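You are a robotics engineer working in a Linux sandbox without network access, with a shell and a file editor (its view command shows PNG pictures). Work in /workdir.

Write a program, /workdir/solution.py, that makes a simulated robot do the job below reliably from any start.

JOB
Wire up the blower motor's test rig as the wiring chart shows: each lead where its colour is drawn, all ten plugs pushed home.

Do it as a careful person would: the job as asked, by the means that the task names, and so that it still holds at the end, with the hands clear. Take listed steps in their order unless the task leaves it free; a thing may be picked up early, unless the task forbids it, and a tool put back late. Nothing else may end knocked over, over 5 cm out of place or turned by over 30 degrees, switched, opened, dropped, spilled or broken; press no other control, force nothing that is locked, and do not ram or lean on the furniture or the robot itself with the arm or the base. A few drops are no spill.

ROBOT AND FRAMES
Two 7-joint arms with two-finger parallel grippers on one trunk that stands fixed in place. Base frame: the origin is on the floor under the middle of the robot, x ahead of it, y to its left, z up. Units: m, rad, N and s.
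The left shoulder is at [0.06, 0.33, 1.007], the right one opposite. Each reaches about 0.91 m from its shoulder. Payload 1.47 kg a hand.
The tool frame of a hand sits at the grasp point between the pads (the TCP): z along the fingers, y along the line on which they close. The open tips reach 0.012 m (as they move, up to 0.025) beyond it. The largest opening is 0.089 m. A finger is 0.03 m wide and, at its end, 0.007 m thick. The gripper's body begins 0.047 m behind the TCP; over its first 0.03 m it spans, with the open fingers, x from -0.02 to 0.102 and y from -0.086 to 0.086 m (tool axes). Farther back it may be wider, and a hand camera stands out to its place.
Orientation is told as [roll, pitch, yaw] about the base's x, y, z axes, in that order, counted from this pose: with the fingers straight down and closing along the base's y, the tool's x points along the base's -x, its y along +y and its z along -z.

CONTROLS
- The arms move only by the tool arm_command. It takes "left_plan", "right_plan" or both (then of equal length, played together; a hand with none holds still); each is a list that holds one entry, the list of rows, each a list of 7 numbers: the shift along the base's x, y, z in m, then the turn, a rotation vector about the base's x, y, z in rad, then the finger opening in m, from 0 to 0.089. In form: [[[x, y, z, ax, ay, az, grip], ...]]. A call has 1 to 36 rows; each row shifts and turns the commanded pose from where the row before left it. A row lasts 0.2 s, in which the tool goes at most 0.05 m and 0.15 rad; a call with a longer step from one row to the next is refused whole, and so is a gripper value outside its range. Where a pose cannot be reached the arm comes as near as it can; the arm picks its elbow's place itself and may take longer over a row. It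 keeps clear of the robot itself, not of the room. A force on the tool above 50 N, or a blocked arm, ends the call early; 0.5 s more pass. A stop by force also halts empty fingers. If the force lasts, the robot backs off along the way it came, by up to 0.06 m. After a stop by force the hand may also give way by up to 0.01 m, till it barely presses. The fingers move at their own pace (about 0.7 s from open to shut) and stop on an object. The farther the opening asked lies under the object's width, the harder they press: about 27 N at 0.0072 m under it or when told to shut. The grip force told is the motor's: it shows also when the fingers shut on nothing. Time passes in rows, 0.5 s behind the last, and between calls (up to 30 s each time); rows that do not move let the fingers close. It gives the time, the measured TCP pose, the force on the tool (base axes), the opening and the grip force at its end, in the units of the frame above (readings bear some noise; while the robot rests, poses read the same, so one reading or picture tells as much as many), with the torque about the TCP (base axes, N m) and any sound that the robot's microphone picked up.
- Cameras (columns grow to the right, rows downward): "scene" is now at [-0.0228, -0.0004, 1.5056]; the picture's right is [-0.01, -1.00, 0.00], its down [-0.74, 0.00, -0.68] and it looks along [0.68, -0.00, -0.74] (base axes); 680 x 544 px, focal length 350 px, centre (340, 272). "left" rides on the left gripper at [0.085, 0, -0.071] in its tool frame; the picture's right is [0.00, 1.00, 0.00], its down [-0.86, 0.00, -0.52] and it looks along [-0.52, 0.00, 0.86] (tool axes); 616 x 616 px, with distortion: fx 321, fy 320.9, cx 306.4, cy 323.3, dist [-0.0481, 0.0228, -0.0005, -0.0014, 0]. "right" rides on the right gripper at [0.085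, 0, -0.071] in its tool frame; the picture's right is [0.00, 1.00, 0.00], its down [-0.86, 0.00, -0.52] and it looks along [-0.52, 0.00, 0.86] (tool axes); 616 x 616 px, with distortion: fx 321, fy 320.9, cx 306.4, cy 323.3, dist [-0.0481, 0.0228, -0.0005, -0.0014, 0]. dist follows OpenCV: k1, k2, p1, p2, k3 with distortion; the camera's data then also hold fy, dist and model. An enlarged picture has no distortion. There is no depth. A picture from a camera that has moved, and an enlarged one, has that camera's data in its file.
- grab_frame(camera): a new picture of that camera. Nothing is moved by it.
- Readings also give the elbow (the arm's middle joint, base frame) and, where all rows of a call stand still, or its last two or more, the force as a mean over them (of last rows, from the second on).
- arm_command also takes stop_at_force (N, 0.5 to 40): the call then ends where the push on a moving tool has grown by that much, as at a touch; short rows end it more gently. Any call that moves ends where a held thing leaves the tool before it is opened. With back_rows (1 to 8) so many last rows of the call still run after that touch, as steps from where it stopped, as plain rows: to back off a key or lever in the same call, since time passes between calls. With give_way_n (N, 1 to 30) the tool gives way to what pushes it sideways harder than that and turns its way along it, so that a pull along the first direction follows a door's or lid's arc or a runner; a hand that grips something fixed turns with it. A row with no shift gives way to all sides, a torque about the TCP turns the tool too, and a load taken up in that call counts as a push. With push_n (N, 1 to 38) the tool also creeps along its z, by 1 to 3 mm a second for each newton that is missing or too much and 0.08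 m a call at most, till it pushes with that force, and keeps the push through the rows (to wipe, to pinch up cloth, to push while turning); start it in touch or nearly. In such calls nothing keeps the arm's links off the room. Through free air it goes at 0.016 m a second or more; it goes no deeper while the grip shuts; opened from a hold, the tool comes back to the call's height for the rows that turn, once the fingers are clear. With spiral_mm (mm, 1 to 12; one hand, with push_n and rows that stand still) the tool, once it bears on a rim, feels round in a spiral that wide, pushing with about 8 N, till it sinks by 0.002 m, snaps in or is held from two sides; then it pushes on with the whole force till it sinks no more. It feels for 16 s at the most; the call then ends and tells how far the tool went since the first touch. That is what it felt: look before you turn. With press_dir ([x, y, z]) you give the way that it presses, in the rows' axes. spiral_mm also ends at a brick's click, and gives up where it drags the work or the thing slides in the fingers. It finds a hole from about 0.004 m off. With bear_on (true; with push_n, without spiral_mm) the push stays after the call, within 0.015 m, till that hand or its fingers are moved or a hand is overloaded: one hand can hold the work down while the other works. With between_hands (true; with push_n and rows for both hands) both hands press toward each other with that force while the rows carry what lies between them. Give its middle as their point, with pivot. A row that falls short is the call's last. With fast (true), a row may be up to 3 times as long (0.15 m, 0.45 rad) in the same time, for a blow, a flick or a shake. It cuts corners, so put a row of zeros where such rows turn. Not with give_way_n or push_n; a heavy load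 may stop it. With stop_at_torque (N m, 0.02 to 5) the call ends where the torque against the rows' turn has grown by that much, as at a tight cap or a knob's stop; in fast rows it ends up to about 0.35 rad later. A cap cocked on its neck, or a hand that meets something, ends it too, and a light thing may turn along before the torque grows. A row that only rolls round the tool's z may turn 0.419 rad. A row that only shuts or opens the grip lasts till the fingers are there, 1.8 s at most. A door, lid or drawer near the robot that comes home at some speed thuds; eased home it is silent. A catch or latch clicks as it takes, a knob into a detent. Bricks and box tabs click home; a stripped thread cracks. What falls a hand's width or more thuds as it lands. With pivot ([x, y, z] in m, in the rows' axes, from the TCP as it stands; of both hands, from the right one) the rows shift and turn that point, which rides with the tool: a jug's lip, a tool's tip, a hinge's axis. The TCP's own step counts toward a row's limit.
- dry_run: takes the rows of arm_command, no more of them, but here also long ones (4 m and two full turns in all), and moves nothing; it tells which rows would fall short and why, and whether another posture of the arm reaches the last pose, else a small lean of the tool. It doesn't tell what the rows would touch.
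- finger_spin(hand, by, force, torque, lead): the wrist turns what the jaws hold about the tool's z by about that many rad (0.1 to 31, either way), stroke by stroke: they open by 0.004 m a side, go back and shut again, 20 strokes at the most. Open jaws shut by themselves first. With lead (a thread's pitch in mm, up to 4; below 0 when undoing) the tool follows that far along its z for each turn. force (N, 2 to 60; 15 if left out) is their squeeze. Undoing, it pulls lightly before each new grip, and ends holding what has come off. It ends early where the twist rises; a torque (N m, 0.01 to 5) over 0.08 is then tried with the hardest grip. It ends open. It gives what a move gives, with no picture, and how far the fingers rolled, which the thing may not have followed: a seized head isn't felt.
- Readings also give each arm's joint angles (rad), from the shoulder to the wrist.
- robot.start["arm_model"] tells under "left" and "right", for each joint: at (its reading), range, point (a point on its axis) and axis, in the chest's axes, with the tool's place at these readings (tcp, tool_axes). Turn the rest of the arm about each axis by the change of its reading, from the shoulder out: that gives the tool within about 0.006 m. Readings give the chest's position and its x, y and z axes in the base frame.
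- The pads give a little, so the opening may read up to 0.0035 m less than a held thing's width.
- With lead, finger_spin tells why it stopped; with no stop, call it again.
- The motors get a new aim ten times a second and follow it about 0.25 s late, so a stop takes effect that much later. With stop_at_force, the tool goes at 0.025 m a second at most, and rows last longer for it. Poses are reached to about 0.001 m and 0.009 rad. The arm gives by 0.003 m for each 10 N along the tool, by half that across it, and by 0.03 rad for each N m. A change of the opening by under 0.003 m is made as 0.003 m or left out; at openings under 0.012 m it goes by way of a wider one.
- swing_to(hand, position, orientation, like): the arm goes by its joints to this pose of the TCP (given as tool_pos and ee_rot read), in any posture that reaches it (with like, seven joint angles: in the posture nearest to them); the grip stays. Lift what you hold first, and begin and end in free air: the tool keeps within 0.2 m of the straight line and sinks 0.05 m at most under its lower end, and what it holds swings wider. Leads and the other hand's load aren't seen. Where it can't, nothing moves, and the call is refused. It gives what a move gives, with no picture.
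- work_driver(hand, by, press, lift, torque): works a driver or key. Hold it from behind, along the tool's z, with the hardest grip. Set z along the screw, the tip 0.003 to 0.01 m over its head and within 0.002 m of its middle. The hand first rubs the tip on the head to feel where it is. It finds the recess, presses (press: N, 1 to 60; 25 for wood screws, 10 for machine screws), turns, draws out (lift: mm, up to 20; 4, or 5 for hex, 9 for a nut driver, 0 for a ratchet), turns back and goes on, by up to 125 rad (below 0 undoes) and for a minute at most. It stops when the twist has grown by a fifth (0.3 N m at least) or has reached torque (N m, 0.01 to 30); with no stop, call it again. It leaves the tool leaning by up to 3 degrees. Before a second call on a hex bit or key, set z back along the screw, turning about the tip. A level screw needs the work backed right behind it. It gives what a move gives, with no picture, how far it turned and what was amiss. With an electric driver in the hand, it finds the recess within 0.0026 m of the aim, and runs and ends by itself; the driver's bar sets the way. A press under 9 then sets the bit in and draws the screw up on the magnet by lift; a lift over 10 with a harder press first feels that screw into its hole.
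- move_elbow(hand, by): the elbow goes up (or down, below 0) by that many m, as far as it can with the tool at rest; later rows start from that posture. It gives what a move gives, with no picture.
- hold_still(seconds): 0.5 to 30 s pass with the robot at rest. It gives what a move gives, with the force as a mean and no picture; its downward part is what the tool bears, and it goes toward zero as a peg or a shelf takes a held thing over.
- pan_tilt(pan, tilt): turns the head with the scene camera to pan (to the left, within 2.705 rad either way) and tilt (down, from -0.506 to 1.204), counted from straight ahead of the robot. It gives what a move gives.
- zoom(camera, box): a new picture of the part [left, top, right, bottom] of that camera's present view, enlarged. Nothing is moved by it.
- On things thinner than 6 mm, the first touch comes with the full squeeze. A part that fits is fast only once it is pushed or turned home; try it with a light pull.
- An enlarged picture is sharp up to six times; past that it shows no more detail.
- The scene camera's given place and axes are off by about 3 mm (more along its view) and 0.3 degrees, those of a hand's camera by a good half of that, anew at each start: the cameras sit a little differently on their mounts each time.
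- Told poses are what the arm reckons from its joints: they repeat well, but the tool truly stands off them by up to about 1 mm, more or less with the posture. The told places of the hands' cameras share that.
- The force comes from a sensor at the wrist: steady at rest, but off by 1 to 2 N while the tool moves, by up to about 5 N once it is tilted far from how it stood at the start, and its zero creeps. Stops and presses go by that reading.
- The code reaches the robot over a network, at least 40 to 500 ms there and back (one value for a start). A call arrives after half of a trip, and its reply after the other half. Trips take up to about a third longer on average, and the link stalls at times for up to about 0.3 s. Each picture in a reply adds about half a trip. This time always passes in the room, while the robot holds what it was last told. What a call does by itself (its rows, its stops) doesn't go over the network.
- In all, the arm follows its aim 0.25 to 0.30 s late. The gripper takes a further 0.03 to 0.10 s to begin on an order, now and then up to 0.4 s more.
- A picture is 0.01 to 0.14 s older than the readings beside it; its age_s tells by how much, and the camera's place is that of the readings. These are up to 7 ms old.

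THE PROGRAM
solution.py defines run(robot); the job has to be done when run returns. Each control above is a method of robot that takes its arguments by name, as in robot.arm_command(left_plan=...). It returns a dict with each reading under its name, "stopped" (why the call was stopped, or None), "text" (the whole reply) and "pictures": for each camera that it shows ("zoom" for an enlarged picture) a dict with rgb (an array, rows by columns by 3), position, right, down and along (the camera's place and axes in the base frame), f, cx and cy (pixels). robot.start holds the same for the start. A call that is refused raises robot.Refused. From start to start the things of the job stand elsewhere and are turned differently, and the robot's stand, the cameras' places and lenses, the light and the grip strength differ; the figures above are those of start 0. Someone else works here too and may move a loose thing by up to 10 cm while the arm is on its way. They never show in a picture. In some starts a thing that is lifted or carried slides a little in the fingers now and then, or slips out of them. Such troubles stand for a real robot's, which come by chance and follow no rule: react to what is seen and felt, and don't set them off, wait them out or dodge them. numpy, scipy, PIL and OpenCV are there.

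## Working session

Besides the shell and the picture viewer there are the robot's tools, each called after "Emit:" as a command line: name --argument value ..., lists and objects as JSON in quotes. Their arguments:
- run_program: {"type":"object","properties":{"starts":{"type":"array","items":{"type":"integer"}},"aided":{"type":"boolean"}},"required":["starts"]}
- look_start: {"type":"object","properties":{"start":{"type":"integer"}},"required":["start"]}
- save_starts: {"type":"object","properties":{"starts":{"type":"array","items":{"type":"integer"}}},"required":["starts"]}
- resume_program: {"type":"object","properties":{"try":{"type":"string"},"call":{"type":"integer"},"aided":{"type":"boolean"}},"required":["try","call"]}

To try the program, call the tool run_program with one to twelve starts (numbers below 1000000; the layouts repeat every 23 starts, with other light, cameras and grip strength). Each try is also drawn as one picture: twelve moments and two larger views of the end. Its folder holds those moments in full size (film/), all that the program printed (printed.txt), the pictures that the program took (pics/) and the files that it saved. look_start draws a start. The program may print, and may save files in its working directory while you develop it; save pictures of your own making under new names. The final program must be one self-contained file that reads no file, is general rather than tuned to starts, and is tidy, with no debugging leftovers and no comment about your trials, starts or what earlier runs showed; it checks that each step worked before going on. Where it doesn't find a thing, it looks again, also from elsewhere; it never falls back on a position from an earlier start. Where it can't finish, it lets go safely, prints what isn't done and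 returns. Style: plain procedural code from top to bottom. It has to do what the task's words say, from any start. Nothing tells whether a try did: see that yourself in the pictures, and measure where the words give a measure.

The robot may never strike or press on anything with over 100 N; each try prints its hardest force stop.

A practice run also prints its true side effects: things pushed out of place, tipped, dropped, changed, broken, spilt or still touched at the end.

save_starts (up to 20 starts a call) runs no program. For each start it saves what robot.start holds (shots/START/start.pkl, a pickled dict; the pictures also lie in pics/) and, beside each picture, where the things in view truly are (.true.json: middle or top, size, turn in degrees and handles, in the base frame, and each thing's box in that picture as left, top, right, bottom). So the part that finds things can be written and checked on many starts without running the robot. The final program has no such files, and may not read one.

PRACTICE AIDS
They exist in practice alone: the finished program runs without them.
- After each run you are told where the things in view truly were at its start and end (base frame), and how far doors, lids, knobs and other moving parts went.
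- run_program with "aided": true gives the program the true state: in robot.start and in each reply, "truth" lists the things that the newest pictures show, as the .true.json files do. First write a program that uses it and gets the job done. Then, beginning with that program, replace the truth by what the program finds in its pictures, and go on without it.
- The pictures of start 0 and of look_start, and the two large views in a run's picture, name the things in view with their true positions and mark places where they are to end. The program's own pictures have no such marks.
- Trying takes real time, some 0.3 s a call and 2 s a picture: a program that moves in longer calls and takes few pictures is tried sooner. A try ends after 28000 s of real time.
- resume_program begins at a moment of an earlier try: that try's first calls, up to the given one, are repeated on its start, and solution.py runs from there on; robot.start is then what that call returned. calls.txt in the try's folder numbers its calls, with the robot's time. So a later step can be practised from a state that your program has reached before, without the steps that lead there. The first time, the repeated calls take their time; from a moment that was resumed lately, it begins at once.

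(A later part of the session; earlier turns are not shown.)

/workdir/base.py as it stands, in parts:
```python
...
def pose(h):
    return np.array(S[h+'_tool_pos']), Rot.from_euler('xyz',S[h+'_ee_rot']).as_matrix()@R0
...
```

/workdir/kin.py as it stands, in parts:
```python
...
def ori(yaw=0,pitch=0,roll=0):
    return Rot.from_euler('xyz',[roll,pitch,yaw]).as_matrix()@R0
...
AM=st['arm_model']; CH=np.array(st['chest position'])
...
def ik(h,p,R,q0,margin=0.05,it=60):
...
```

```bash
cd /workdir; cat > t2.py <<'E'
from kin import *
np.set_printoptions(precision=2,suppress=True,linewidth=200)
like=[-1.6,0.6,1.6,2.2,-0.6,1.3,-2.3]
AM['left']['range'][6]=[-9,9]
q0,e=ik('left',np.array([0.38,0.55,0.98]),ori(0.6),like); print(q0,e)
for x in (0.52,0.60,0.67):
  for y in (0.6,0.4,0.2,0.1,0.0,-0.08,-0.15,-0.22):
    s=f'{x} {y:+.2f} '
    for yaw in (90,45,0,-45,-90):
        q=q0
        P=np.array([x,y,0.75])
        for t in np.linspace(0.1,1,10):
            q,e=ik('left',np.array([0.38,0.55,0.98])*(1-t)+P*t,ori(0.6*(1-t)+t*np.radians(yaw),-0.21*t),q)
        s+=f'| {e*1000:3.0f} j7={q[6]:+.2f} '
        if yaw==0: qq=q
    print(s,qq)
E
python3 t2.py; grep -h "look\|^at\|swing" runs/009_start1/printed.txt | cut -c1-260
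```

```text
[-2.33  0.83  2.04  2.24 -0.73  1.42 -2.52] 2.0490372084296503e-06
0.52 +0.60 |   0 j7=-1.29 |   0 j7=-2.03 |   0 j7=-2.92 |   0 j7=-3.83 |   0 j7=-4.64  [-1.68  1.08  1.2   2.05 -1.31  0.84 -2.92]
0.52 +0.40 |   0 j7=-0.92 |   0 j7=-1.57 |   0 j7=-2.39 |   0 j7=-3.33 |   0 j7=-4.19  [-1.39  0.84  1.16  2.32 -1.36  0.67 -2.39]
0.52 +0.20 |   0 j7=-1.52 |   0 j7=-1.25 |   0 j7=-1.97 |   0 j7=-2.86 |   0 j7=-3.77  [-0.73  0.65  0.97  2.28 -1.23  0.57 -1.97]
0.52 +0.10 |   0 j7=-1.35 |   0 j7=-1.13 |   0 j7=-1.85 |   0 j7=-2.70 |   0 j7=-3.61  [-0.37  0.67  0.85  2.14 -1.13  0.61 -1.85]
0.52 +0.00 |   0 j7=-1.18 |   0 j7=-1.95 |   0 j7=-1.78 |   0 j7=-2.60 |   0 j7=-3.51  [-0.06  0.76  0.77  1.93 -1.05  0.7  -1.78]
0.52 -0.08 |   0 j7=-1.04 |   0 j7=-1.82 |   0 j7=-1.75 |   0 j7=-2.57 |   0 j7=-3.47  [ 0.15  0.88  0.75  1.69 -1.02  0.82 -1.75]
0.52 -0.15 |   0 j7=-0.90 |   0 j7=-1.70 |   0 j7=-2.56 |   0 j7=-2.58 |   0 j7=-3.47  [-1.82 -0.98  2.5   1.47  0.52  0.74 -2.56]
0.52 -0.22 |  30 j7=-0.68 |   0 j7=-1.51 |   0 j7=-2.41 |   0 j7=-2.62 |   0 j7=-3.51  [-1.88 -1.16  2.52  1.08  0.49  0.92 -2.41]
0.6 +0.60 |   0 j7=-1.34 |   0 j7=-2.07 |   0 j7=-2.95 |   0 j7=-3.86 |   0 j7=-4.69  [-1.41  1.15  1.13  1.77 -1.24  0.89 -2.95]
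0.6 +0.40 |   0 j7=-0.99 |   0 j7=-1.66 |   0 j7=-2.48 |   0 j7=-3.40 |   0 j7=-4.26  [-1.16  0.95  1.08  2.03 -1.28  0.76 -2.48]
0.6 +0.20 |   0 j7=-0.72 |   0 j7=-1.36 |   0 j7=-2.11 |   0 j7=-3.00 |   0 j7=-3.90  [-0.64  0.84  0.95  1.99 -1.2   0.71 -2.11]
0.6 +0.10 |   0 j7=-0.62 |   0 j7=-1.27 |   0 j7=-2.00 |   0 j7=-2.86 |   0 j7=-3.76  [-0.34  0.86  0.86  1.85 -1.12  0.75 -2.  ]
0.6 +0.00 |   0 j7=-1.25 |   0 j7=-1.22 |   0 j7=-1.94 |   0 j7=-2.78 |   0 j7=-3.68  [-0.06  0.94  0.8   1.63 -1.06  0.83 -1.94]
0.6 -0.08 |   0 j7=-1.06 |   0 j7=-1.23 |   0 j7=-1.93 |   0 j7=-2.76 |   0 j7=-3.66  [ 0.17  1.05  0.75  1.37 -1.    0.93 -1.93]
0.6 -0.15 |  31 j7=-0.81 |   0 j7=-1.68 |   0 j7=-1.97 |   0 j7=-2.78 |   0 j7=-3.69  [ 0.39  1.2   0.73  1.04 -0.96  1.05 -1.97]
0.6 -0.22 |  70 j7=-0.74 |  44 j7=-1.50 |  12 j7=-2.23 |   0 j7=-2.93 |  12 j7=-3.93  [ 0.83  1.34  0.01  0.57 -0.19  1.08 -2.23]
0.67 +0.60 |   0 j7=-1.43 |   0 j7=-2.15 |   0 j7=-3.02 |   0 j7=-3.93 |   0 j7=-4.80  [-1.18  1.23  1.09  1.46 -1.17  0.95 -3.02]
0.67 +0.40 |   0 j7=-1.08 |   0 j7=-1.75 |   0 j7=-2.57 |   0 j7=-3.48 |   0 j7=-4.35  [-0.97  1.06  1.03  1.74 -1.21  0.84 -2.57]
0.67 +0.20 |   0 j7=-0.84 |   0 j7=-1.49 |   0 j7=-2.24 |   0 j7=-3.13 |   0 j7=-4.03  [-0.53  1.    0.93  1.7  -1.16  0.82 -2.24]
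0.67 +0.10 |   0 j7=-0.78 |   0 j7=-1.41 |   0 j7=-2.15 |   0 j7=-3.02 |   0 j7=-3.92  [-0.27  1.03  0.86  1.55 -1.1   0.87 -2.15]
0.67 +0.00 |   0 j7=-0.82 |   0 j7=-1.40 |   0 j7=-2.11 |   0 j7=-2.96 |   0 j7=-3.86  [ 0.01  1.12  0.81  1.3  -1.04  0.95 -2.11]
0.67 -0.08 |  37 j7=-0.94 |   2 j7=-1.60 |   0 j7=-2.14 |   0 j7=-2.96 |   0 j7=-3.89  [ 0.26  1.25  0.77  0.96 -0.99  1.06 -2.14]
0.67 -0.15 |  73 j7=-0.87 |  42 j7=-1.60 |  14 j7=-2.37 |   3 j7=-3.19 |  21 j7=-4.07  [ 0.69  1.37  0.04  0.52 -0.2   1.08 -2.37]
0.67 -0.22 | 112 j7=-0.80 |  83 j7=-1.55 |  55 j7=-2.34 |  44 j7=-3.18 |  55 j7=-4.04  [ 0.79  1.41 -0.1   0.46 -0.04  1.07 -2.34]
swing 4.0 [0.3802, 0.5502, 0.9801] [0.0, 0.0, 0.597] F [-0.1, 0.2, 0.0] T [-0.03, -0.02, 0.0] g 0.0889 0.0 q [-2.218, 0.998, 2.032, 2.217, -0.853, 1.545, -2.419] None {}
swing 8.8 [0.38, -0.5498, 0.9803] [0.005, -0.002, -0.597] F [0.4, 0.1, 0.0] T [-0.02, 0.06, 0.0] g 0.0889 0.1 q [-2.227, 0.995, 2.033, 2.22, -0.848, 1.536, -2.424] None {}
look 12.8 [0.5802, 0.2398, 0.8398] [0.003, -0.206, 0.002] F [0.7, 0.3, -0.1] T [-0.05, 0.09, -0.01] g 0.0889 0.0 q [-1.035, 0.885, 1.386, 2.091, -1.196, 0.991, -2.19] None {}
look 15.1 [0.5803, 0.061, 0.8403] [-0.009, -0.216, 0.0] F [-0.1, -0.2, 0.0] T [0.01, 0.0, 0.02] g 0.0889 0.0 q [-0.506, 0.935, 1.274, 1.845, -1.203, 1.079, -1.93] None {}
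at 22.7 [0.5403, 0.302, 0.7481] [0.0, -0.208, 1.515] F [-0.2, -0.3, 0.3] T [0.02, -0.02, -0.01] g 0.0259 0.1 q [-0.824, 0.764, 1.018, 2.1, -1.119, 0.972, -0.733] None {}
look 38.1 [0.5791, -0.2404, 0.8395] [-0.007, -0.206, -0.002] F [0.1, 0.0, -0.1] T [0.0, 0.0, 0.02] g 0.0889 0.1 q [-1.037, 0.874, 1.384, 2.096, -1.194, 0.988, -2.189] None {}
look 39.5 [0.5812, -0.0604, 0.8396] [0.002, -0.213, -0.007] F [0.3, -0.4, -0.1] T [0.06, 0.03, 0.03] g 0.0889 0.0 q [-0.489, 0.922, 1.255, 1.836, -1.189, 1.077, -1.927] None {}
at 46.8 [0.5916, -0.4975, 0.748] [-0.002, -0.206, -1.555] F [0.0, -0.3, 0.2] T [0.04, 0.0, 0.01] g 0.0259 0.0 q [-1.037, 0.874, 0.925, 1.848, -1.133, 0.981, -1.119] None {}
```

```bash
cd /workdir; ls runs/003_start0/*.pkl runs/004_start0/*.pkl runs/006_start0/*.pkl | tr '\n' ' '; cat > t3.py <<'E'
import pickle,numpy as np,cv2
def project(p,P):
    d=np.asarray(P,float)-p['position']; z=d@p['along']; x=d@p['right']/z; y=d@p['down']/z
    if p.get('dist') is not None:
        k1,k2,p1,p2,k3=p['dist']; r=x*x+y*y; g=1+r*(k1+r*(k2+r*k3))
        x,y=x*g+2*p1*x*y+p2*(r+2*x*x),y*g+p1*(r+2*y*y)+2*p2*x*y
    return np.stack([p['cx']+p['f']*x,p['cy']+p.get('fy',p['f'])*y],-1)
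ims=[]
for k in (1,4,5,15,17,22):
    p=pickle.load(open(f'runs/009_start{k}/sock_right0.pkl','rb'))
    Y,Z=np.meshgrid(np.arange(-0.10,-0.38,-0.0003),np.arange(0.80,0.72,-0.0003))
    uv=project(p,np.stack([0*Y+0.69,Y,Z],-1)).astype(np.float32)
    ims.append(cv2.remap(p['rgb'][...,::-1],uv[...,0],uv[...,1],cv2.INTER_CUBIC))
cv2.imwrite('v/a.png',np.hstack([np.vstack(ims[:3]),np.vstack(ims[3:])]))
print({k:v for k,v in p.items() if k not in('rgb','truth','state')})
p=pickle.load(open(f'runs/009_start1/hand_left0.pkl','rb'));print({k:v for k,v in p.items() if k not in('rgb','truth','state')})
E
python3 t3.py
```

```text
runs/003_start0/boxes.pkl runs/003_start0/chart.pkl runs/003_start0/hands.pkl runs/003_start0/l1.pkl runs/003_start0/l1z.pkl runs/003_start0/l2.pkl runs/003_start0/l3.pkl runs/003_start0/l4.pkl runs/003_start0/l4z.pkl runs/003_start0/r2.pkl runs/003_start0/scene.pkl runs/004_start0/above.pkl runs/004_start0/at.pkl runs/004_start0/lift.pkl runs/004_start0/pre.pkl runs/004_start0/pre2.pkl runs/004_start0/pre2z.pkl runs/004_start0/prez.pkl runs/004_start0/sc.pkl runs/004_start0/shut.pkl runs/006_start0/in02.pkl runs/006_start0/in05.pkl runs/006_start0/in08.pkl runs/006_start0/in11.pkl runs/006_start0/in14.pkl runs/006_start0/pre.pkl {'position': array([ 0.482 , -0.2403,  0.8915]), 'right': array([-0.0016,  1.    , -0.0023]), 'down': array([0.7349, 0.0027, 0.6782]), 'along': array([ 6.782e-01, -6.000e-04, -7.349e-01]), 'f': 321.0, 'cx': 306.4, 'cy': 323.3, 'fy': 320.9, 'dist': array([-0.0481,  0.0228, -0.0005, -0.0014,  0.    ]), 'model': 'radial', 'age_s': 0.026}
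{'position': array([0.5353, 0.2043, 0.8395]), 'right': array([-9.989e-01,  4.710e-02, -2.000e-04]), 'down': array([0.034 , 0.7239, 0.6891]), 'along': array([ 0.0327,  0.6883, -0.7247]), 'f': 1481.8, 'cx': 309.1, 'cy': -8.1, 'age_s': 0.036}
```

View /workdir/v/a.png

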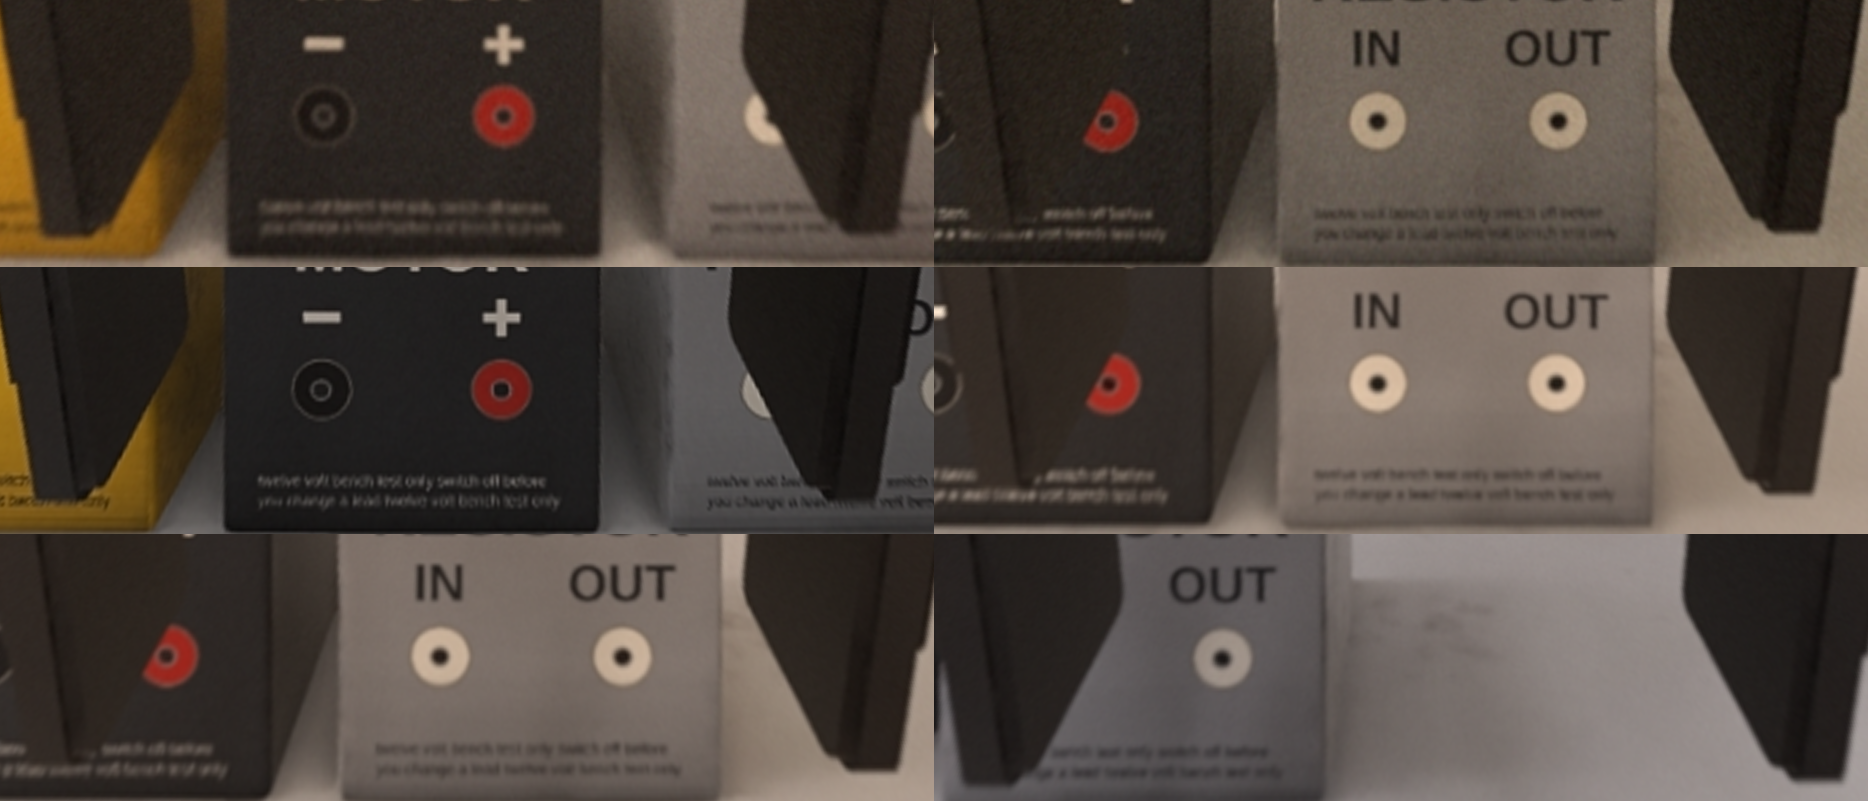

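```bash
mkdir -p /workdir/src; cd /workdir; cat > src/a_head.py <<'E'
"""Wires the blower motor's test rig: each lead goes into the two sockets that the chart draws in its colour."""
import cv2
import numpy as np
from scipy.optimize import least_squares, minimize
from scipy.spatial.transform import Rotation

HANDS = ("left", "right")
SIDE = {"left": 1.0, "right": -1.0}
COLOURS = ("red", "yellow", "green", "blue", "black")
BARE, UNSEEN = 5, 6                      # picture labels besides the indices of COLOURS
X, Y, Z = np.eye(3)
DEG = np.pi / 180

# Sizes of the things, in m. A plug's place is the middle of its body.
BENCH_HEIGHT = 0.72                      # only for the first look; the rig then gives the true height
SOCKET_HEIGHT = 0.045
SOCKET_ROW = np.array([box * 0.136 + side * 0.027 for box in (2, 1, 0, -1, -2) for side in (1, -1)])
RIG_HALF_WIDTH, BOX_HEIGHT, BOX_DEPTH = 0.33, 0.10, 0.11
BODY_HALF_LENGTH, BODY_HALF_WIDTH, PIN_LENGTH = 0.015, 0.006, 0.017


# ---------------------------------------------------------------- geometry

def turn(axis, angle):
    return Rotation.from_rotvec(np.asarray(axis) * angle).as_matrix()


def attitude(yaw=0.0, pitch=0.0, roll=0.0):
    """Tool axes (columns) for a roll, pitch and yaw as the robot tells them."""
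    return Rotation.from_euler("xyz", [roll, pitch, yaw]).as_matrix() @ np.diag([-1.0, 1.0, -1.0])


def heading(yaw):
    return np.array([np.cos(yaw), np.sin(yaw), 0.0])


def wrap(angle):
    return (angle + np.pi) % (2 * np.pi) - np.pi


def lattice(xs, ys, zs):
    return np.stack(np.meshgrid(xs, ys, zs, indexing="ij"), -1).squeeze()


def project(picture, points):
    """Pixel places of points of the base frame."""
    rel = np.asarray(points, float) - picture["position"]
    depth = np.maximum(rel @ picture["along"], 1e-3)
    x, y = rel @ picture["right"] / depth, rel @ picture["down"] / depth
    if picture.get("dist") is not None:
        k1, k2, p1, p2, k3 = picture["dist"]
        r2 = np.minimum(x * x + y * y, 4.0)
        gain = 1 + r2 * (k1 + r2 * (k2 + r2 * k3))
        x, y = (x * gain + 2 * p1 * x * y + p2 * (r2 + 2 * x * x),
                y * gain + p1 * (r2 + 2 * y * y) + 2 * p2 * x * y)
    return np.stack([picture["cx"] + picture["f"] * x, picture["cy"] + picture.get("fy", picture["f"]) * y], -1)


def resample(picture, points):
    """The picture's colours at a grid of points, and which of them it shows."""
    uv = project(picture, points).astype(np.float32)
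    height, width = picture["rgb"].shape[:2]
    shown = (uv[..., 0] > 1) & (uv[..., 0] < width - 2) & (uv[..., 1] > 1) & (uv[..., 1] < height - 2)
    return cv2.remap(picture["rgb"].astype(np.float32), uv[..., 0], uv[..., 1], cv2.INTER_LINEAR), shown


def disc(diameter):
    return cv2.getStructuringElement(cv2.MORPH_ELLIPSE, (diameter, diameter))


def blobs(mask, least):
    """The connected parts of a mask with at least so many pixels, the largest first."""
    count, index, stats, _ = cv2.connectedComponentsWithStats(mask.astype(np.uint8))
    order = sorted(range(1, count), key=lambda k: -stats[k, cv2.CC_STAT_AREA])
    return [index == k for k in order if stats[k, cv2.CC_STAT_AREA] >= least]


def opened(mask, diameter):
    return cv2.morphologyEx(mask.astype(np.uint8), cv2.MORPH_OPEN, disc(diameter)) > 0
E
cat > t4.py <<'E'
exec(open('src/a_head.py').read())
import pickle
np.set_printoptions(precision=2,suppress=True,linewidth=200)
for k in (1,4,5,15,17,22):
  for nm in ('tile0','tile1','top_left','top_right'):
    p=pickle.load(open(f'runs/009_start{k}/{nm}.pkl','rb'))
    s=f'{k} {nm:9s}'
    for c in COLOURS:
        for t in p['truth']:
            if t['name']==c+' plug':
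                a=heading((t['yaw']+90)*DEG); ctr=np.array(t['centre'])-a*0.0085+Z*0.006
                g=ctr+lattice(np.linspace(-.002,.002,5),np.linspace(-.002,.002,5),[0])
                im,ok=resample(p,g)
                if not ok.all() or project(p,ctr)[1]>345 and nm[:3]=='top': continue
                g=ctr+lattice(np.linspace(-.025,.025,30),np.linspace(-.04,.04,30),[-0.012])
                bg,ok=resample(p,g); bg=np.median(bg[ok],0)
                s+=f" {c[:3]}{np.median(im.reshape(-1,3),0)/bg}"; break
    print(s,bg.round())
E
python3 t4.py
```

```text
1 tile0     red[1.27 0.44 0.39] gre[0.45 0.95 0.55] blu[0.44 0.66 1.17] bla[0.37 0.35 0.35] [195. 179. 164.]
1 tile1     yel[0.9  0.72 0.13] gre[0.35 0.79 0.44] blu[0.33 0.5  0.91] [199. 189. 176.]
1 top_left  yel[1.43 1.24 0.36] gre[0.6  1.06 0.68] blu[0.53 0.71 1.19] [152. 138. 129.]
1 top_right red[1.29 0.46 0.41] bla[0.54 0.54 0.55] [184. 163. 143.]
4 tile0     red[1.16 0.61 0.57] gre[0.53 1.   0.63] bla[0.52 0.53 0.54] [105.  95.  92.]
4 tile1     yel[1.53 1.29 0.37] gre[0.44 0.99 0.55] blu[0.43 0.64 1.09] [129. 122. 121.]
4 top_left  yel[1.48 1.22 0.44] blu[0.64 0.82 1.27] [150. 149. 151.]
4 top_right bla[0.48 0.48 0.5 ] [111. 106. 102.]
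5 tile0     red[1.31 0.37 0.31] gre[0.43 1.08 0.57] bla[0.38 0.36 0.36] [158. 141. 128.]
5 tile1     yel[1.35 1.2  0.39] gre[0.39 0.97 0.53] blu[0.42 0.64 1.2 ] [165. 147. 136.]
5 top_left  yel[1.34 1.21 0.52] gre[0.61 1.05 0.71] blu[0.6  0.78 1.22] [181. 167. 162.]
5 top_right red[1.29 0.56 0.53] bla[0.48 0.47 0.48] [174. 158. 145.]
15 tile0     red[1.26 0.41 0.36] gre[0.45 1.06 0.59] bla[0.35 0.34 0.33] [141. 132. 117.]
15 tile1     yel[1.42 1.2  0.26] gre[0.39 0.98 0.54] blu[0.41 0.63 1.14] [150. 142. 130.]
15 top_left  yel[1.41 1.17 0.32] gre[0.4  0.97 0.54] blu[0.59 0.76 1.24] [160. 148. 134.]
15 top_right red[1.28 0.44 0.38] bla[0.54 0.53 0.55] [151. 135. 117.]
17 tile0     red[1.3  0.4  0.34] bla[0.37 0.35 0.34] [171. 165. 159.]
17 tile1     yel[1.42 1.22 0.32] gre[0.42 0.99 0.54] blu[0.41 0.66 1.22] [167. 162. 158.]
17 top_left  yel[1.35 1.26 0.59] gre[0.52 1.01 0.63] blu[0.56 0.73 1.19] [177. 165. 158.]
17 top_right red[1.22 0.41 0.36] bla[0.55 0.54 0.56] [173. 156. 140.]
22 tile0     red[1.28 0.45 0.41] bla[0.24 0.22 0.23] [134. 124. 124.]
22 tile1     red[1.3  0.47 0.43] yel[1.45 1.2  0.27] gre[0.42 1.02 0.56] blu[0.42 0.66 1.18] bla[0.39 0.39 0.39] [149. 145. 146.]
22 top_left  yel[1.42 1.19 0.38] gre[0.58 1.07 0.7 ] blu[0.59 0.78 1.22] [140. 140. 152.]
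22 top_right red[1.3  0.48 0.45] bla[0.52 0.52 0.54] [154. 143. 142.]
```

```bash
cd /workdir; cat > src/b_see.py <<'E'


# ---------------------------------------------------------------- seeing the bench

def hue_labels(tint):
    """Index in COLOURS of each pixel of a white-balanced picture; BARE where it has no clear hue."""
    hue, saturation, value = cv2.split(cv2.cvtColor(tint.astype(np.float32), cv2.COLOR_RGB2HSV))
    vivid = (saturation > 0.26) & (saturation * value > 0.15)
    labels = np.full(hue.shape, BARE, np.uint8)
    for index, (middle, reach) in enumerate(((355, 25), (50, 25), (132, 38), (220, 32))):
        labels[vivid & (np.abs((hue - middle + 180) % 360 - 180) < reach)] = index
    return labels


def plan_view(picture, corner, size, cell, rig, lowest_row=None):
    """The picture laid flat on the bench, with a colour label for each cell."""
    corner = np.array([corner[0], corner[1], rig["bench"]])
    points = corner + lattice(np.arange(0, size[0], cell), np.arange(0, size[1], cell), [0.0])
    rgb, usable = resample(picture, points)
    eye = np.asarray(picture["position"], float)
    view = {"eye": eye, "corner": corner, "cell": cell}
    if lowest_row is not None:
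        usable &= project(picture, points)[..., 1] < lowest_row
    if "outline" in rig:
        inside = np.zeros(usable.shape, np.uint8)
        cv2.fillConvexPoly(inside, np.int32((rig["outline"] - corner[:2])[:, ::-1] / cell), 1)
        local, local_eye = to_rig(rig, points), to_rig(rig, eye)
        share = np.clip(local[..., 0] / np.maximum(local[..., 0] - local_eye[0], 1e-3), 0, 1)
        across_face = local[..., 1] + share * (local_eye[1] - local[..., 1])
        behind = np.minimum(np.abs(across_face), np.abs(local[..., 1])) < RIG_HALF_WIDTH + 0.008
        usable &= (inside > 0) & ~(behind & (local[..., 0] > -0.005))
    white = np.median(rgb[usable], 0) if usable.any() else np.ones(3)
    tint = cv2.GaussianBlur(rgb / np.maximum(white, 1.0).astype(np.float32), (0, 0), 0.7)
    labels = hue_labels(tint)
    grey = tint.mean(-1)
    span = int(0.026 / cell) | 1
    ground = cv2.morphologyEx(np.where(labels == BARE, grey, 0), cv2.MORPH_CLOSE, np.ones((span, span)))
    shade = grey / np.maximum(cv2.blur(ground, (span // 2, span // 2)), 0.2)
    coloured = cv2.dilate(np.uint8(labels != BARE), disc(int(0.003 / cell) | 1)) > 0
    labels[(shade < 0.62) & ~coloured] = COLOURS.index("black")
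    labels[~usable] = UNSEEN
    return dict(view, labels=labels, tint=tint)


def cells_of(view, points):
    """Where points at any height appear in a plan view, as (row, column)."""
    points = np.asarray(points, float)
    eye = view["eye"]
    stretch = (view["corner"][2] - eye[2]) / (points[..., 2:] - eye[2])
    return (eye[:2] + (points[..., :2] - eye[:2]) * stretch - view["corner"][:2]) / view["cell"]


def point_of(view, cell, height):
    """The point so high over the bench that appears at a cell of a plan view."""
    flat = view["corner"] + np.array([cell[0], cell[1], 0.0]) * view["cell"]
    return flat + (view["eye"] - flat) * height / (view["eye"][2] - flat[2])


def labels_at(view, points):
    cells = np.round(cells_of(view, points)).astype(int)
    limit = np.array(view["labels"].shape) - 1
    kept = np.clip(cells, 0, limit)
    return np.where((kept == cells).all(-1), view["labels"][kept[..., 0], kept[..., 1]], UNSEEN)


def to_rig(rig, points):
    """Base frame to the rig's: origin on the bench under the middle of the socket row, x into the boxes."""
    return (np.asarray(points, float) - rig["origin"]) @ turn(Z, rig["yaw"])


def from_rig(rig, points):
    return rig["origin"] + np.asarray(points, float) @ turn(Z, rig["yaw"]).T


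def socket_place(rig, socket):
    return from_rig(rig, [0.0, SOCKET_ROW[socket], SOCKET_HEIGHT])


def find_rig(view):
    """Rough place of the rig, from the foot of the yellow ammeter in its middle, and the bench's outline."""
    cell = view["cell"]
    meters = blobs(opened(view["labels"] == COLOURS.index("yellow"), int(0.025 / cell)), 0.006 / cell ** 2)
    tint = cv2.GaussianBlur(view["tint"], (0, 0), 2)
    plain = (np.ptp(tint, axis=-1) < 0.14 * tint.max(-1)) & (tint.max(-1) > 0.55) & (view["labels"] != UNSEEN)
    tops = blobs(opened(plain, 7), 0.05 / cell ** 2)
    if not meters or not tops:
        return None
    rows, columns = np.nonzero(meters[0])
    foot = rows < rows.min() + 0.02 / cell
    if abs(np.ptp(columns[foot]) * cell - 0.117) > 0.015:
        return None
    middle = (columns[foot].min() + columns[foot].max()) / 2
    origin = point_of(view, (rows[np.abs(columns - middle) < 0.03 / cell].min(), middle), 0.0)
    top = np.argwhere(np.any(tops, 0))
    outline = cv2.convexHull(top.astype(np.int32))[:, 0] * cell + view["corner"][:2]
    return {"origin": origin, "yaw": 0.0, "bench": origin[2], "outline": outline}


def loose_plugs(view):
    """The plugs that lie on the bench: thick spots of a lead, pointing away from their cable."""
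    cell, found = view["cell"], []
    for index, colour in enumerate(COLOURS):
        own = view["labels"] == index
        joined = cv2.morphologyEx(own.astype(np.uint8), cv2.MORPH_CLOSE, disc(int(0.006 / cell) | 1))
        for body in blobs(opened(joined, int(0.011 / cell) | 1), 1.6e-4 / cell ** 2):
            cells = np.argwhere(body)
            middle = cells.mean(0)
            around = np.argwhere(own & ~(cv2.dilate(body.astype(np.uint8), disc(3)) > 0)) - middle
            distance = np.linalg.norm(around, axis=1) * cell
            stub = around[(distance > 0.017) & (distance < 0.034)]
            if len(stub) * cell ** 2 < 2e-5 or len(cells) * cell ** 2 > 1e-3:
                continue
            tail = stub.mean(0)
            found.append({"colour": colour, "place": point_of(view, middle, BODY_HALF_WIDTH), "pitch": 0.0,
                          "yaw": np.arctan2(-tail[1], -tail[0]), "area": len(cells) * cell ** 2})
    return found
E
cat > t5.py <<'E'
exec(open('src/a_head.py').read()); exec(open('src/b_see.py').read())
import pickle,time
np.set_printoptions(precision=3,suppress=True,linewidth=200)
PAL=np.array([[0,0,255],[0,220,255],[0,200,0],[255,80,0],[0,0,0],[200,200,200],[120,90,120]],np.uint8)
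def merge(vs):
    v=dict(vs[0]); b=vs[1]; take=(v['labels']==UNSEEN)
    v['labels']=np.where(take,b['labels'],v['labels']); v['tint']=np.where(take[...,None],b['tint'],v['tint']); return v
ims=[]
for k in (1,4,5,15,17,22):
    P=[pickle.load(open(f'runs/009_start{k}/tile{i}.pkl','rb')) for i in (0,1)]
    t0=time.time()
    v=merge([plan_view(p,(0.40,-0.8),(0.45,1.6),0.001,{'bench':0.72}) for p in P])
    rig=find_rig(v); print(k,rig['origin'],rig['outline'].min(0),rig['outline'].max(0))
    v=merge([plan_view(p,(0.40,-0.8),(0.45,1.6),0.001,rig) for p in P])
    L=loose_plugs(v); print(time.time()-t0,len(L))
    T=[t for p in P for t in p['truth']]
    s=''
    for q in L:
        t=min([t for t in T if t['name']==q['colour']+' plug'],key=lambda t:np.linalg.norm(t['centre']-q['place']))
        a=heading((t['yaw']+90)*DEG); c=np.array(t['centre'])-a*0.0085
        s+=f"{q['colour'][:3]}({(q['place']-c)[0]*1e3:.0f},{(q['place']-c)[1]*1e3:.0f},{wrap(q['yaw']-(t['yaw']+90)*DEG)/DEG:.0f}°,{q['area']*1e6:.0f}) "
    print(s)
    ims.append(PAL[v['labels']][::-1,::-1][100:])
cv2.imwrite('v/a.png',np.vstack(ims[:4]))
E
python3 t5.py
```

```text
1 [ 0.697 -0.091  0.72 ] [ 0.466 -0.8  ] [0.849 0.569]
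0.5343396663665771 11
red(3,2,5°,787) red(6,-1,-0°,726) yel(8,0,0°,832) yel(6,4,6°,817) gre(7,1,0°,615) gre(5,4,4°,600) blu(5,4,4°,666) blu(7,1,1°,664) bla(2,3,7°,691) bla(5,-0,-3°,651) bla(-1,-222,-114°,232) 
4 [ 0.689 -0.086  0.72 ] [ 0.459 -0.8  ] [0.849 0.645]
0.4652848243713379 11
red(-4,9,3°,730) red(-3,4,-1°,729) yel(-1,7,-0°,854) yel(-2,10,6°,828) gre(-3,9,4°,669) gre(-2,6,-1°,638) blu(-1,7,-0°,682) blu(-2,8,4°,649) bla(-5,10,7°,703) bla(-4,4,-3°,701) bla(-44,-209,-109°,310) 
5 [0.692 0.004 0.72 ] [ 0.465 -0.8  ] [0.849 0.651]
0.47968077659606934 11
red(2,-5,4°,740) red(0,-8,1°,730) yel(-0,-9,0°,726) yel(2,-3,4°,696) gre(0,-4,5°,674) gre(-0,-9,0°,660) blu(-1,-9,1°,693) blu(1,-4,7°,653) bla(1,-6,5°,667) bla(0,-8,-3°,655) bla(-184,-143,-28°,258) 
15 [0.698 0.014 0.72 ] [ 0.469 -0.8  ] [0.849 0.671]
0.45401835441589355 10
red(7,3,5°,777) red(7,1,0°,744) yel(6,4,-0°,860) yel(7,7,6°,855) gre(7,5,4°,679) gre(7,5,2°,677) blu(6,4,-0°,678) blu(6,6,5°,645) bla(5,1,-6°,713) bla(5,4,5°,701) 
17 [0.692 0.006 0.72 ] [ 0.462 -0.8  ] [0.849 0.674]
0.4937906265258789 10
red(-1,-1,4°,761) red(0,-6,-1°,704) yel(2,-8,-0°,788) yel(1,-1,4°,754) gre(2,-6,0°,626) gre(2,-2,5°,587) blu(2,-7,0°,737) blu(1,-2,7°,681) bla(-1,-5,-3°,719) bla(-2,-1,12°,707) 
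22 [0.697 0.117 0.72 ] [ 0.466 -0.8  ] [0.849 0.768]
0.47054624557495117 13
red(9,3,4°,720) red(6,2,-0°,720) yel(5,8,6°,842) yel(2,4,-1°,823) yel(-139,-751,-170°,549) yel(-71,-867,52°,465) gre(1,5,-0°,688) gre(2,8,5°,667) blu(2,4,0°,718) blu(4,6,6°,655) bla(9,3,4°,628) bla(6,2,-5°,618) bla(46,678,93°,562) 
```

View /workdir/v/a.png

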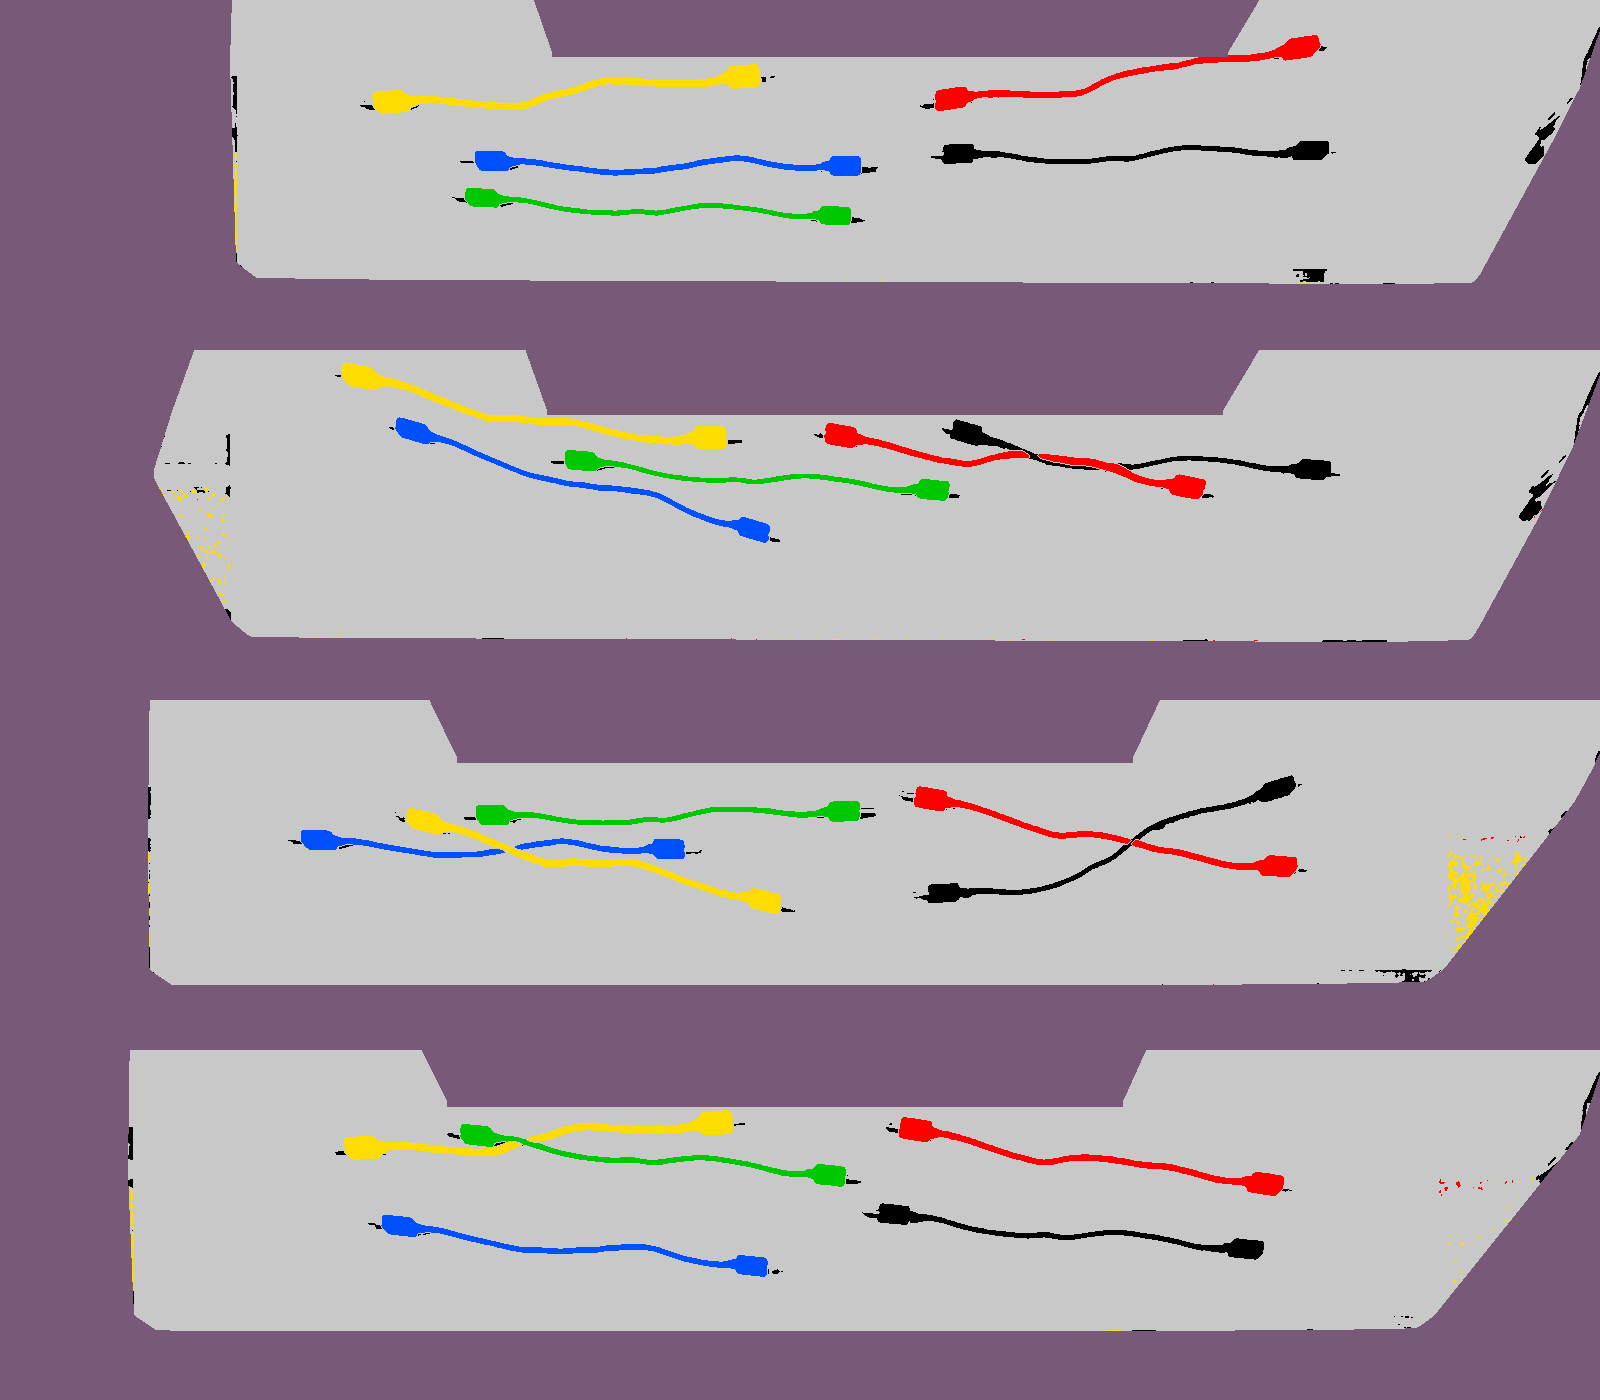

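```bash
cd /workdir; python3 - <<'E'
s=open('src/b_see.py').read()
old=s[s.index('    if "outline" in rig:'):s.index('    white = np.median')]
new='''    if "origin" in rig:
        local, local_eye = to_rig(rig, points), to_rig(rig, eye)
        share = np.clip(local[..., 0] / np.maximum(local[..., 0] - local_eye[0], 1e-3), 0, 1)
        across_face = local[..., 1] + share * (local_eye[1] - local[..., 1])
        behind = np.minimum(np.abs(across_face), np.abs(local[..., 1])) < RIG_HALF_WIDTH + 0.008
        usable &= ~(behind & (local[..., 0] > -0.005))
        usable &= (local[..., 0] > -rig["apron"]) & (np.abs(local[..., 1]) < WORK_HALF_WIDTH)
'''
s=s.replace(old,new)
old=s[s.index('def find_rig(view):'):s.index('def loose_plugs')]
new='''def find_rig(view):
    """Rough place of the rig, from the foot of the yellow ammeter in its middle, and the bench's depth before it."""
    cell = view["cell"]
    for meter in blobs(opened(view["labels"] == COLOURS.index("yellow"), int(0.025 / cell)), 0.004 / cell ** 2):
        rows, columns = np.nonzero(meter)
        foot = columns[rows < rows.min() + 0.02 / cell]
        if abs(np.ptp(foot) * cell - 0.117) > 0.015:
            continue
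        middle = (foot.min() + foot.max()) / 2
        face = rows[np.abs(columns - middle) < 0.03 / cell].min()
        strip = np.median(view["tint"][:face, int(middle - 0.2 / cell):int(middle + 0.2 / cell)], axis=1)
        off_bench = np.nonzero(np.abs(strip - 1).max(-1)[:int(face - 0.12 / cell)] > 0.2)[0]
        edge = off_bench.max() if len(off_bench) else 0
        origin = point_of(view, (face, middle), 0.0)
        return {"origin": origin, "yaw": 0.0, "bench": origin[2], "apron": (face - edge) * cell - 0.004}
    return None


def read_chart(picture):
    """The colours of the chart's ten terminal dots from left to right, or None."""
    rgb = cv2.GaussianBlur(picture["rgb"].astype(np.float32), (0, 0), 0.8)
    paper = cv2.morphologyEx(rgb, cv2.MORPH_CLOSE, np.ones((27, 27)))
    tint = rgb / np.maximum(paper, 1.0)
    on_paper = paper.min(-1) > 0.65 * np.percentile(paper.min(-1), 90)
    depth = cv2.distanceTransform(np.uint8((tint.min(-1) < 0.62) & on_paper), cv2.DIST_L2, 5)
    depth = cv2.GaussianBlur(depth, (0, 0), 1.0)
    peaks = np.argwhere((depth == cv2.dilate(depth, disc(21))) & (depth > 2.0))
    peaks = peaks[np.argsort(-depth[peaks[:, 0], peaks[:, 1]])[:24]]
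    for row, _ in peaks:
        dots = peaks[np.abs(peaks[:, 0] - row) < 9][:len(SOCKET_ROW)]
        inks = np.array([[tint[r - 1:r + 2, c - 1:c + 2].mean((0, 1)) for r, c in dots[np.argsort(dots[:, 1])]]])
        chart = ["black" if ink.max() < 0.38 or label == BARE else COLOURS[label]
                 for ink, label in zip(inks[0], hue_labels(inks)[0])]
        if all(chart.count(colour) == 2 for colour in COLOURS):
            return chart
    return None


def ring_centre(picture, rig, socket, reach):
    """Pixel place of a socket: the spot near its expected place about which the box's face is most nearly round."""
    cell, radius = 0.0005, 22
    steps = np.arange(-int(reach / cell) - radius, int(reach / cell) + radius + 1)
    middle = np.array([0.0, SOCKET_ROW[socket], SOCKET_HEIGHT])
    patch, shown = resample(picture, from_rig(rig, middle + lattice([0.0], steps * cell, steps * cell)))
    if not shown.all():
        return None
    span = np.arange(-radius, radius + 1)
    band = np.hypot(*np.meshgrid(span, span)) // 1.5
    inside = np.float32(band < radius // 1.5)
    overall = (cv2.filter2D(patch, -1, inside) ** 2).sum(-1) / inside.sum()
    total = cv2.filter2D((patch ** 2).sum(-1), -1, inside) - overall
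    round_part = sum((cv2.filter2D(patch, -1, np.float32(band == k)) ** 2).sum(-1) / (band == k).sum()
                     for k in range(int(radius // 1.5))) - overall
    score = (round_part / np.maximum(total, 1.0))[radius:-radius, radius:-radius]
    i, j = np.unravel_index(np.argmax(score[1:-1, 1:-1]), (len(score) - 2,) * 2)
    near = score[i:i + 3, j:j + 3]
    if near[1, 1] < 0.6 or near[1, 1] < near.max():
        return None
    offset = [0.0] + [k + 1 + radius + steps[0] + 0.5 * (a - c) / min(a - 2 * b + c, -1e-6)
                      for k, (a, b, c) in ((i, near[:, 1]), (j, near[1]))]
    return project(picture, from_rig(rig, middle + cell * np.array(offset)))


def fit_rig(pictures, rig):
    """The rig's place as one hand's camera sees it, from the sockets in several pictures, or None."""
    for reach in (0.014, 0.005):
        sightings = [(picture, socket, ring_centre(picture, rig, socket, reach))
                     for picture in pictures for socket in range(len(SOCKET_ROW))
                     if abs(socket_place(rig, socket)[1] - picture["position"][1]) < 0.175]
        sightings = [sighting for sighting in sightings if sighting[2] is not None]
        if len(sightings) < 8:
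            return None

        def misses(pose):
            trial = {"origin": pose[:3], "yaw": pose[3]}
            return np.concatenate([project(picture, socket_place(trial, socket)) - seen
                                   for picture, socket, seen in sightings])

        fit = least_squares(misses, [*rig["origin"], rig["yaw"]], loss="soft_l1", f_scale=0.5, x_scale=0.001)
        rig = dict(rig, origin=fit.x[:3], yaw=fit.x[3], bench=fit.x[2], misses=fit.fun)
    return rig if np.median(np.abs(fit.fun)) < 1.0 else None


'''
s=s.replace(old,new)
open('src/b_see.py','w').write(s)
s=open('src/a_head.py').read()
s=s.replace("BODY_HALF_LENGTH, BODY","WORK_HALF_WIDTH = 0.63                   # of the part of the bench that is watched\nBODY_HALF_LENGTH, BODY",1)
open('src/a_head.py','w').write(s)
E
cat > t6.py <<'E'
exec(open('src/a_head.py').read()); exec(open('src/b_see.py').read())
import pickle,time
np.set_printoptions(precision=4,suppress=True,linewidth=200)
def merge(vs):
    v=dict(vs[0]); b=vs[1]; take=(v['labels']==UNSEEN)
    v['labels']=np.where(take,b['labels'],v['labels']); v['tint']=np.where(take[...,None],b['tint'],v['tint']); return v
for k in (1,4,5,15,17,22):
    ld=lambda n:pickle.load(open(f'runs/009_start{k}/{n}.pkl','rb'))
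    P=[ld(f'tile{i}') for i in (0,1)]
    v=merge([plan_view(p,(0.40,-0.8),(0.45,1.6),0.001,{'bench':0.72}) for p in P])
    rig=find_rig(v); print(k,rig, read_chart(ld('chart')))
    for h in HANDS:
        t0=time.time();r=fit_rig([ld(f'sock_{h}{i}') for i in (0,1)],rig)
        print('  ',h,r and (r['origin'],round(r['yaw']/DEG,2),len(r['misses'])//2,np.abs(r['misses']).max().round(2)),round(time.time()-t0,1))
E
python3 t6.py
```

```text
1 {'origin': array([ 0.697 , -0.0905,  0.72  ]), 'yaw': 0.0, 'bench': np.float64(0.72), 'apron': np.float64(0.118)} None
   left None 0.2
   right None 0.3
4 {'origin': array([ 0.689 , -0.0855,  0.72  ]), 'yaw': 0.0, 'bench': np.float64(0.72), 'apron': np.float64(0.11699999999999999)} None
   left None 0.3
   right None 0.3
5 {'origin': array([0.692 , 0.0045, 0.72  ]), 'yaw': 0.0, 'bench': np.float64(0.72), 'apron': np.float64(0.166)} None
   left None 0.3
   right None 0.3
15 {'origin': array([0.698 , 0.0145, 0.72  ]), 'yaw': 0.0, 'bench': np.float64(0.72), 'apron': np.float64(0.138)} ['red', 'yellow', 'red', 'black', 'yellow', 'green', 'black', 'blue', 'green', 'blue']
   left None 0.3
   right None 0.3
17 {'origin': array([0.692, 0.006, 0.72 ]), 'yaw': 0.0, 'bench': np.float64(0.72), 'apron': np.float64(0.168)} None
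   left None 0.3
   right None 0.2
22 {'origin': array([0.697 , 0.1175, 0.72  ]), 'yaw': 0.0, 'bench': np.float64(0.72), 'apron': np.float64(0.207)} None
   left None 0.3
   right None 0.2<string>:108: RuntimeWarning: Mean of empty slice.
numpy/_core/_methods.py:136: RuntimeWarning: invalid value encountered in divide
  ret = um.true_divide(
```

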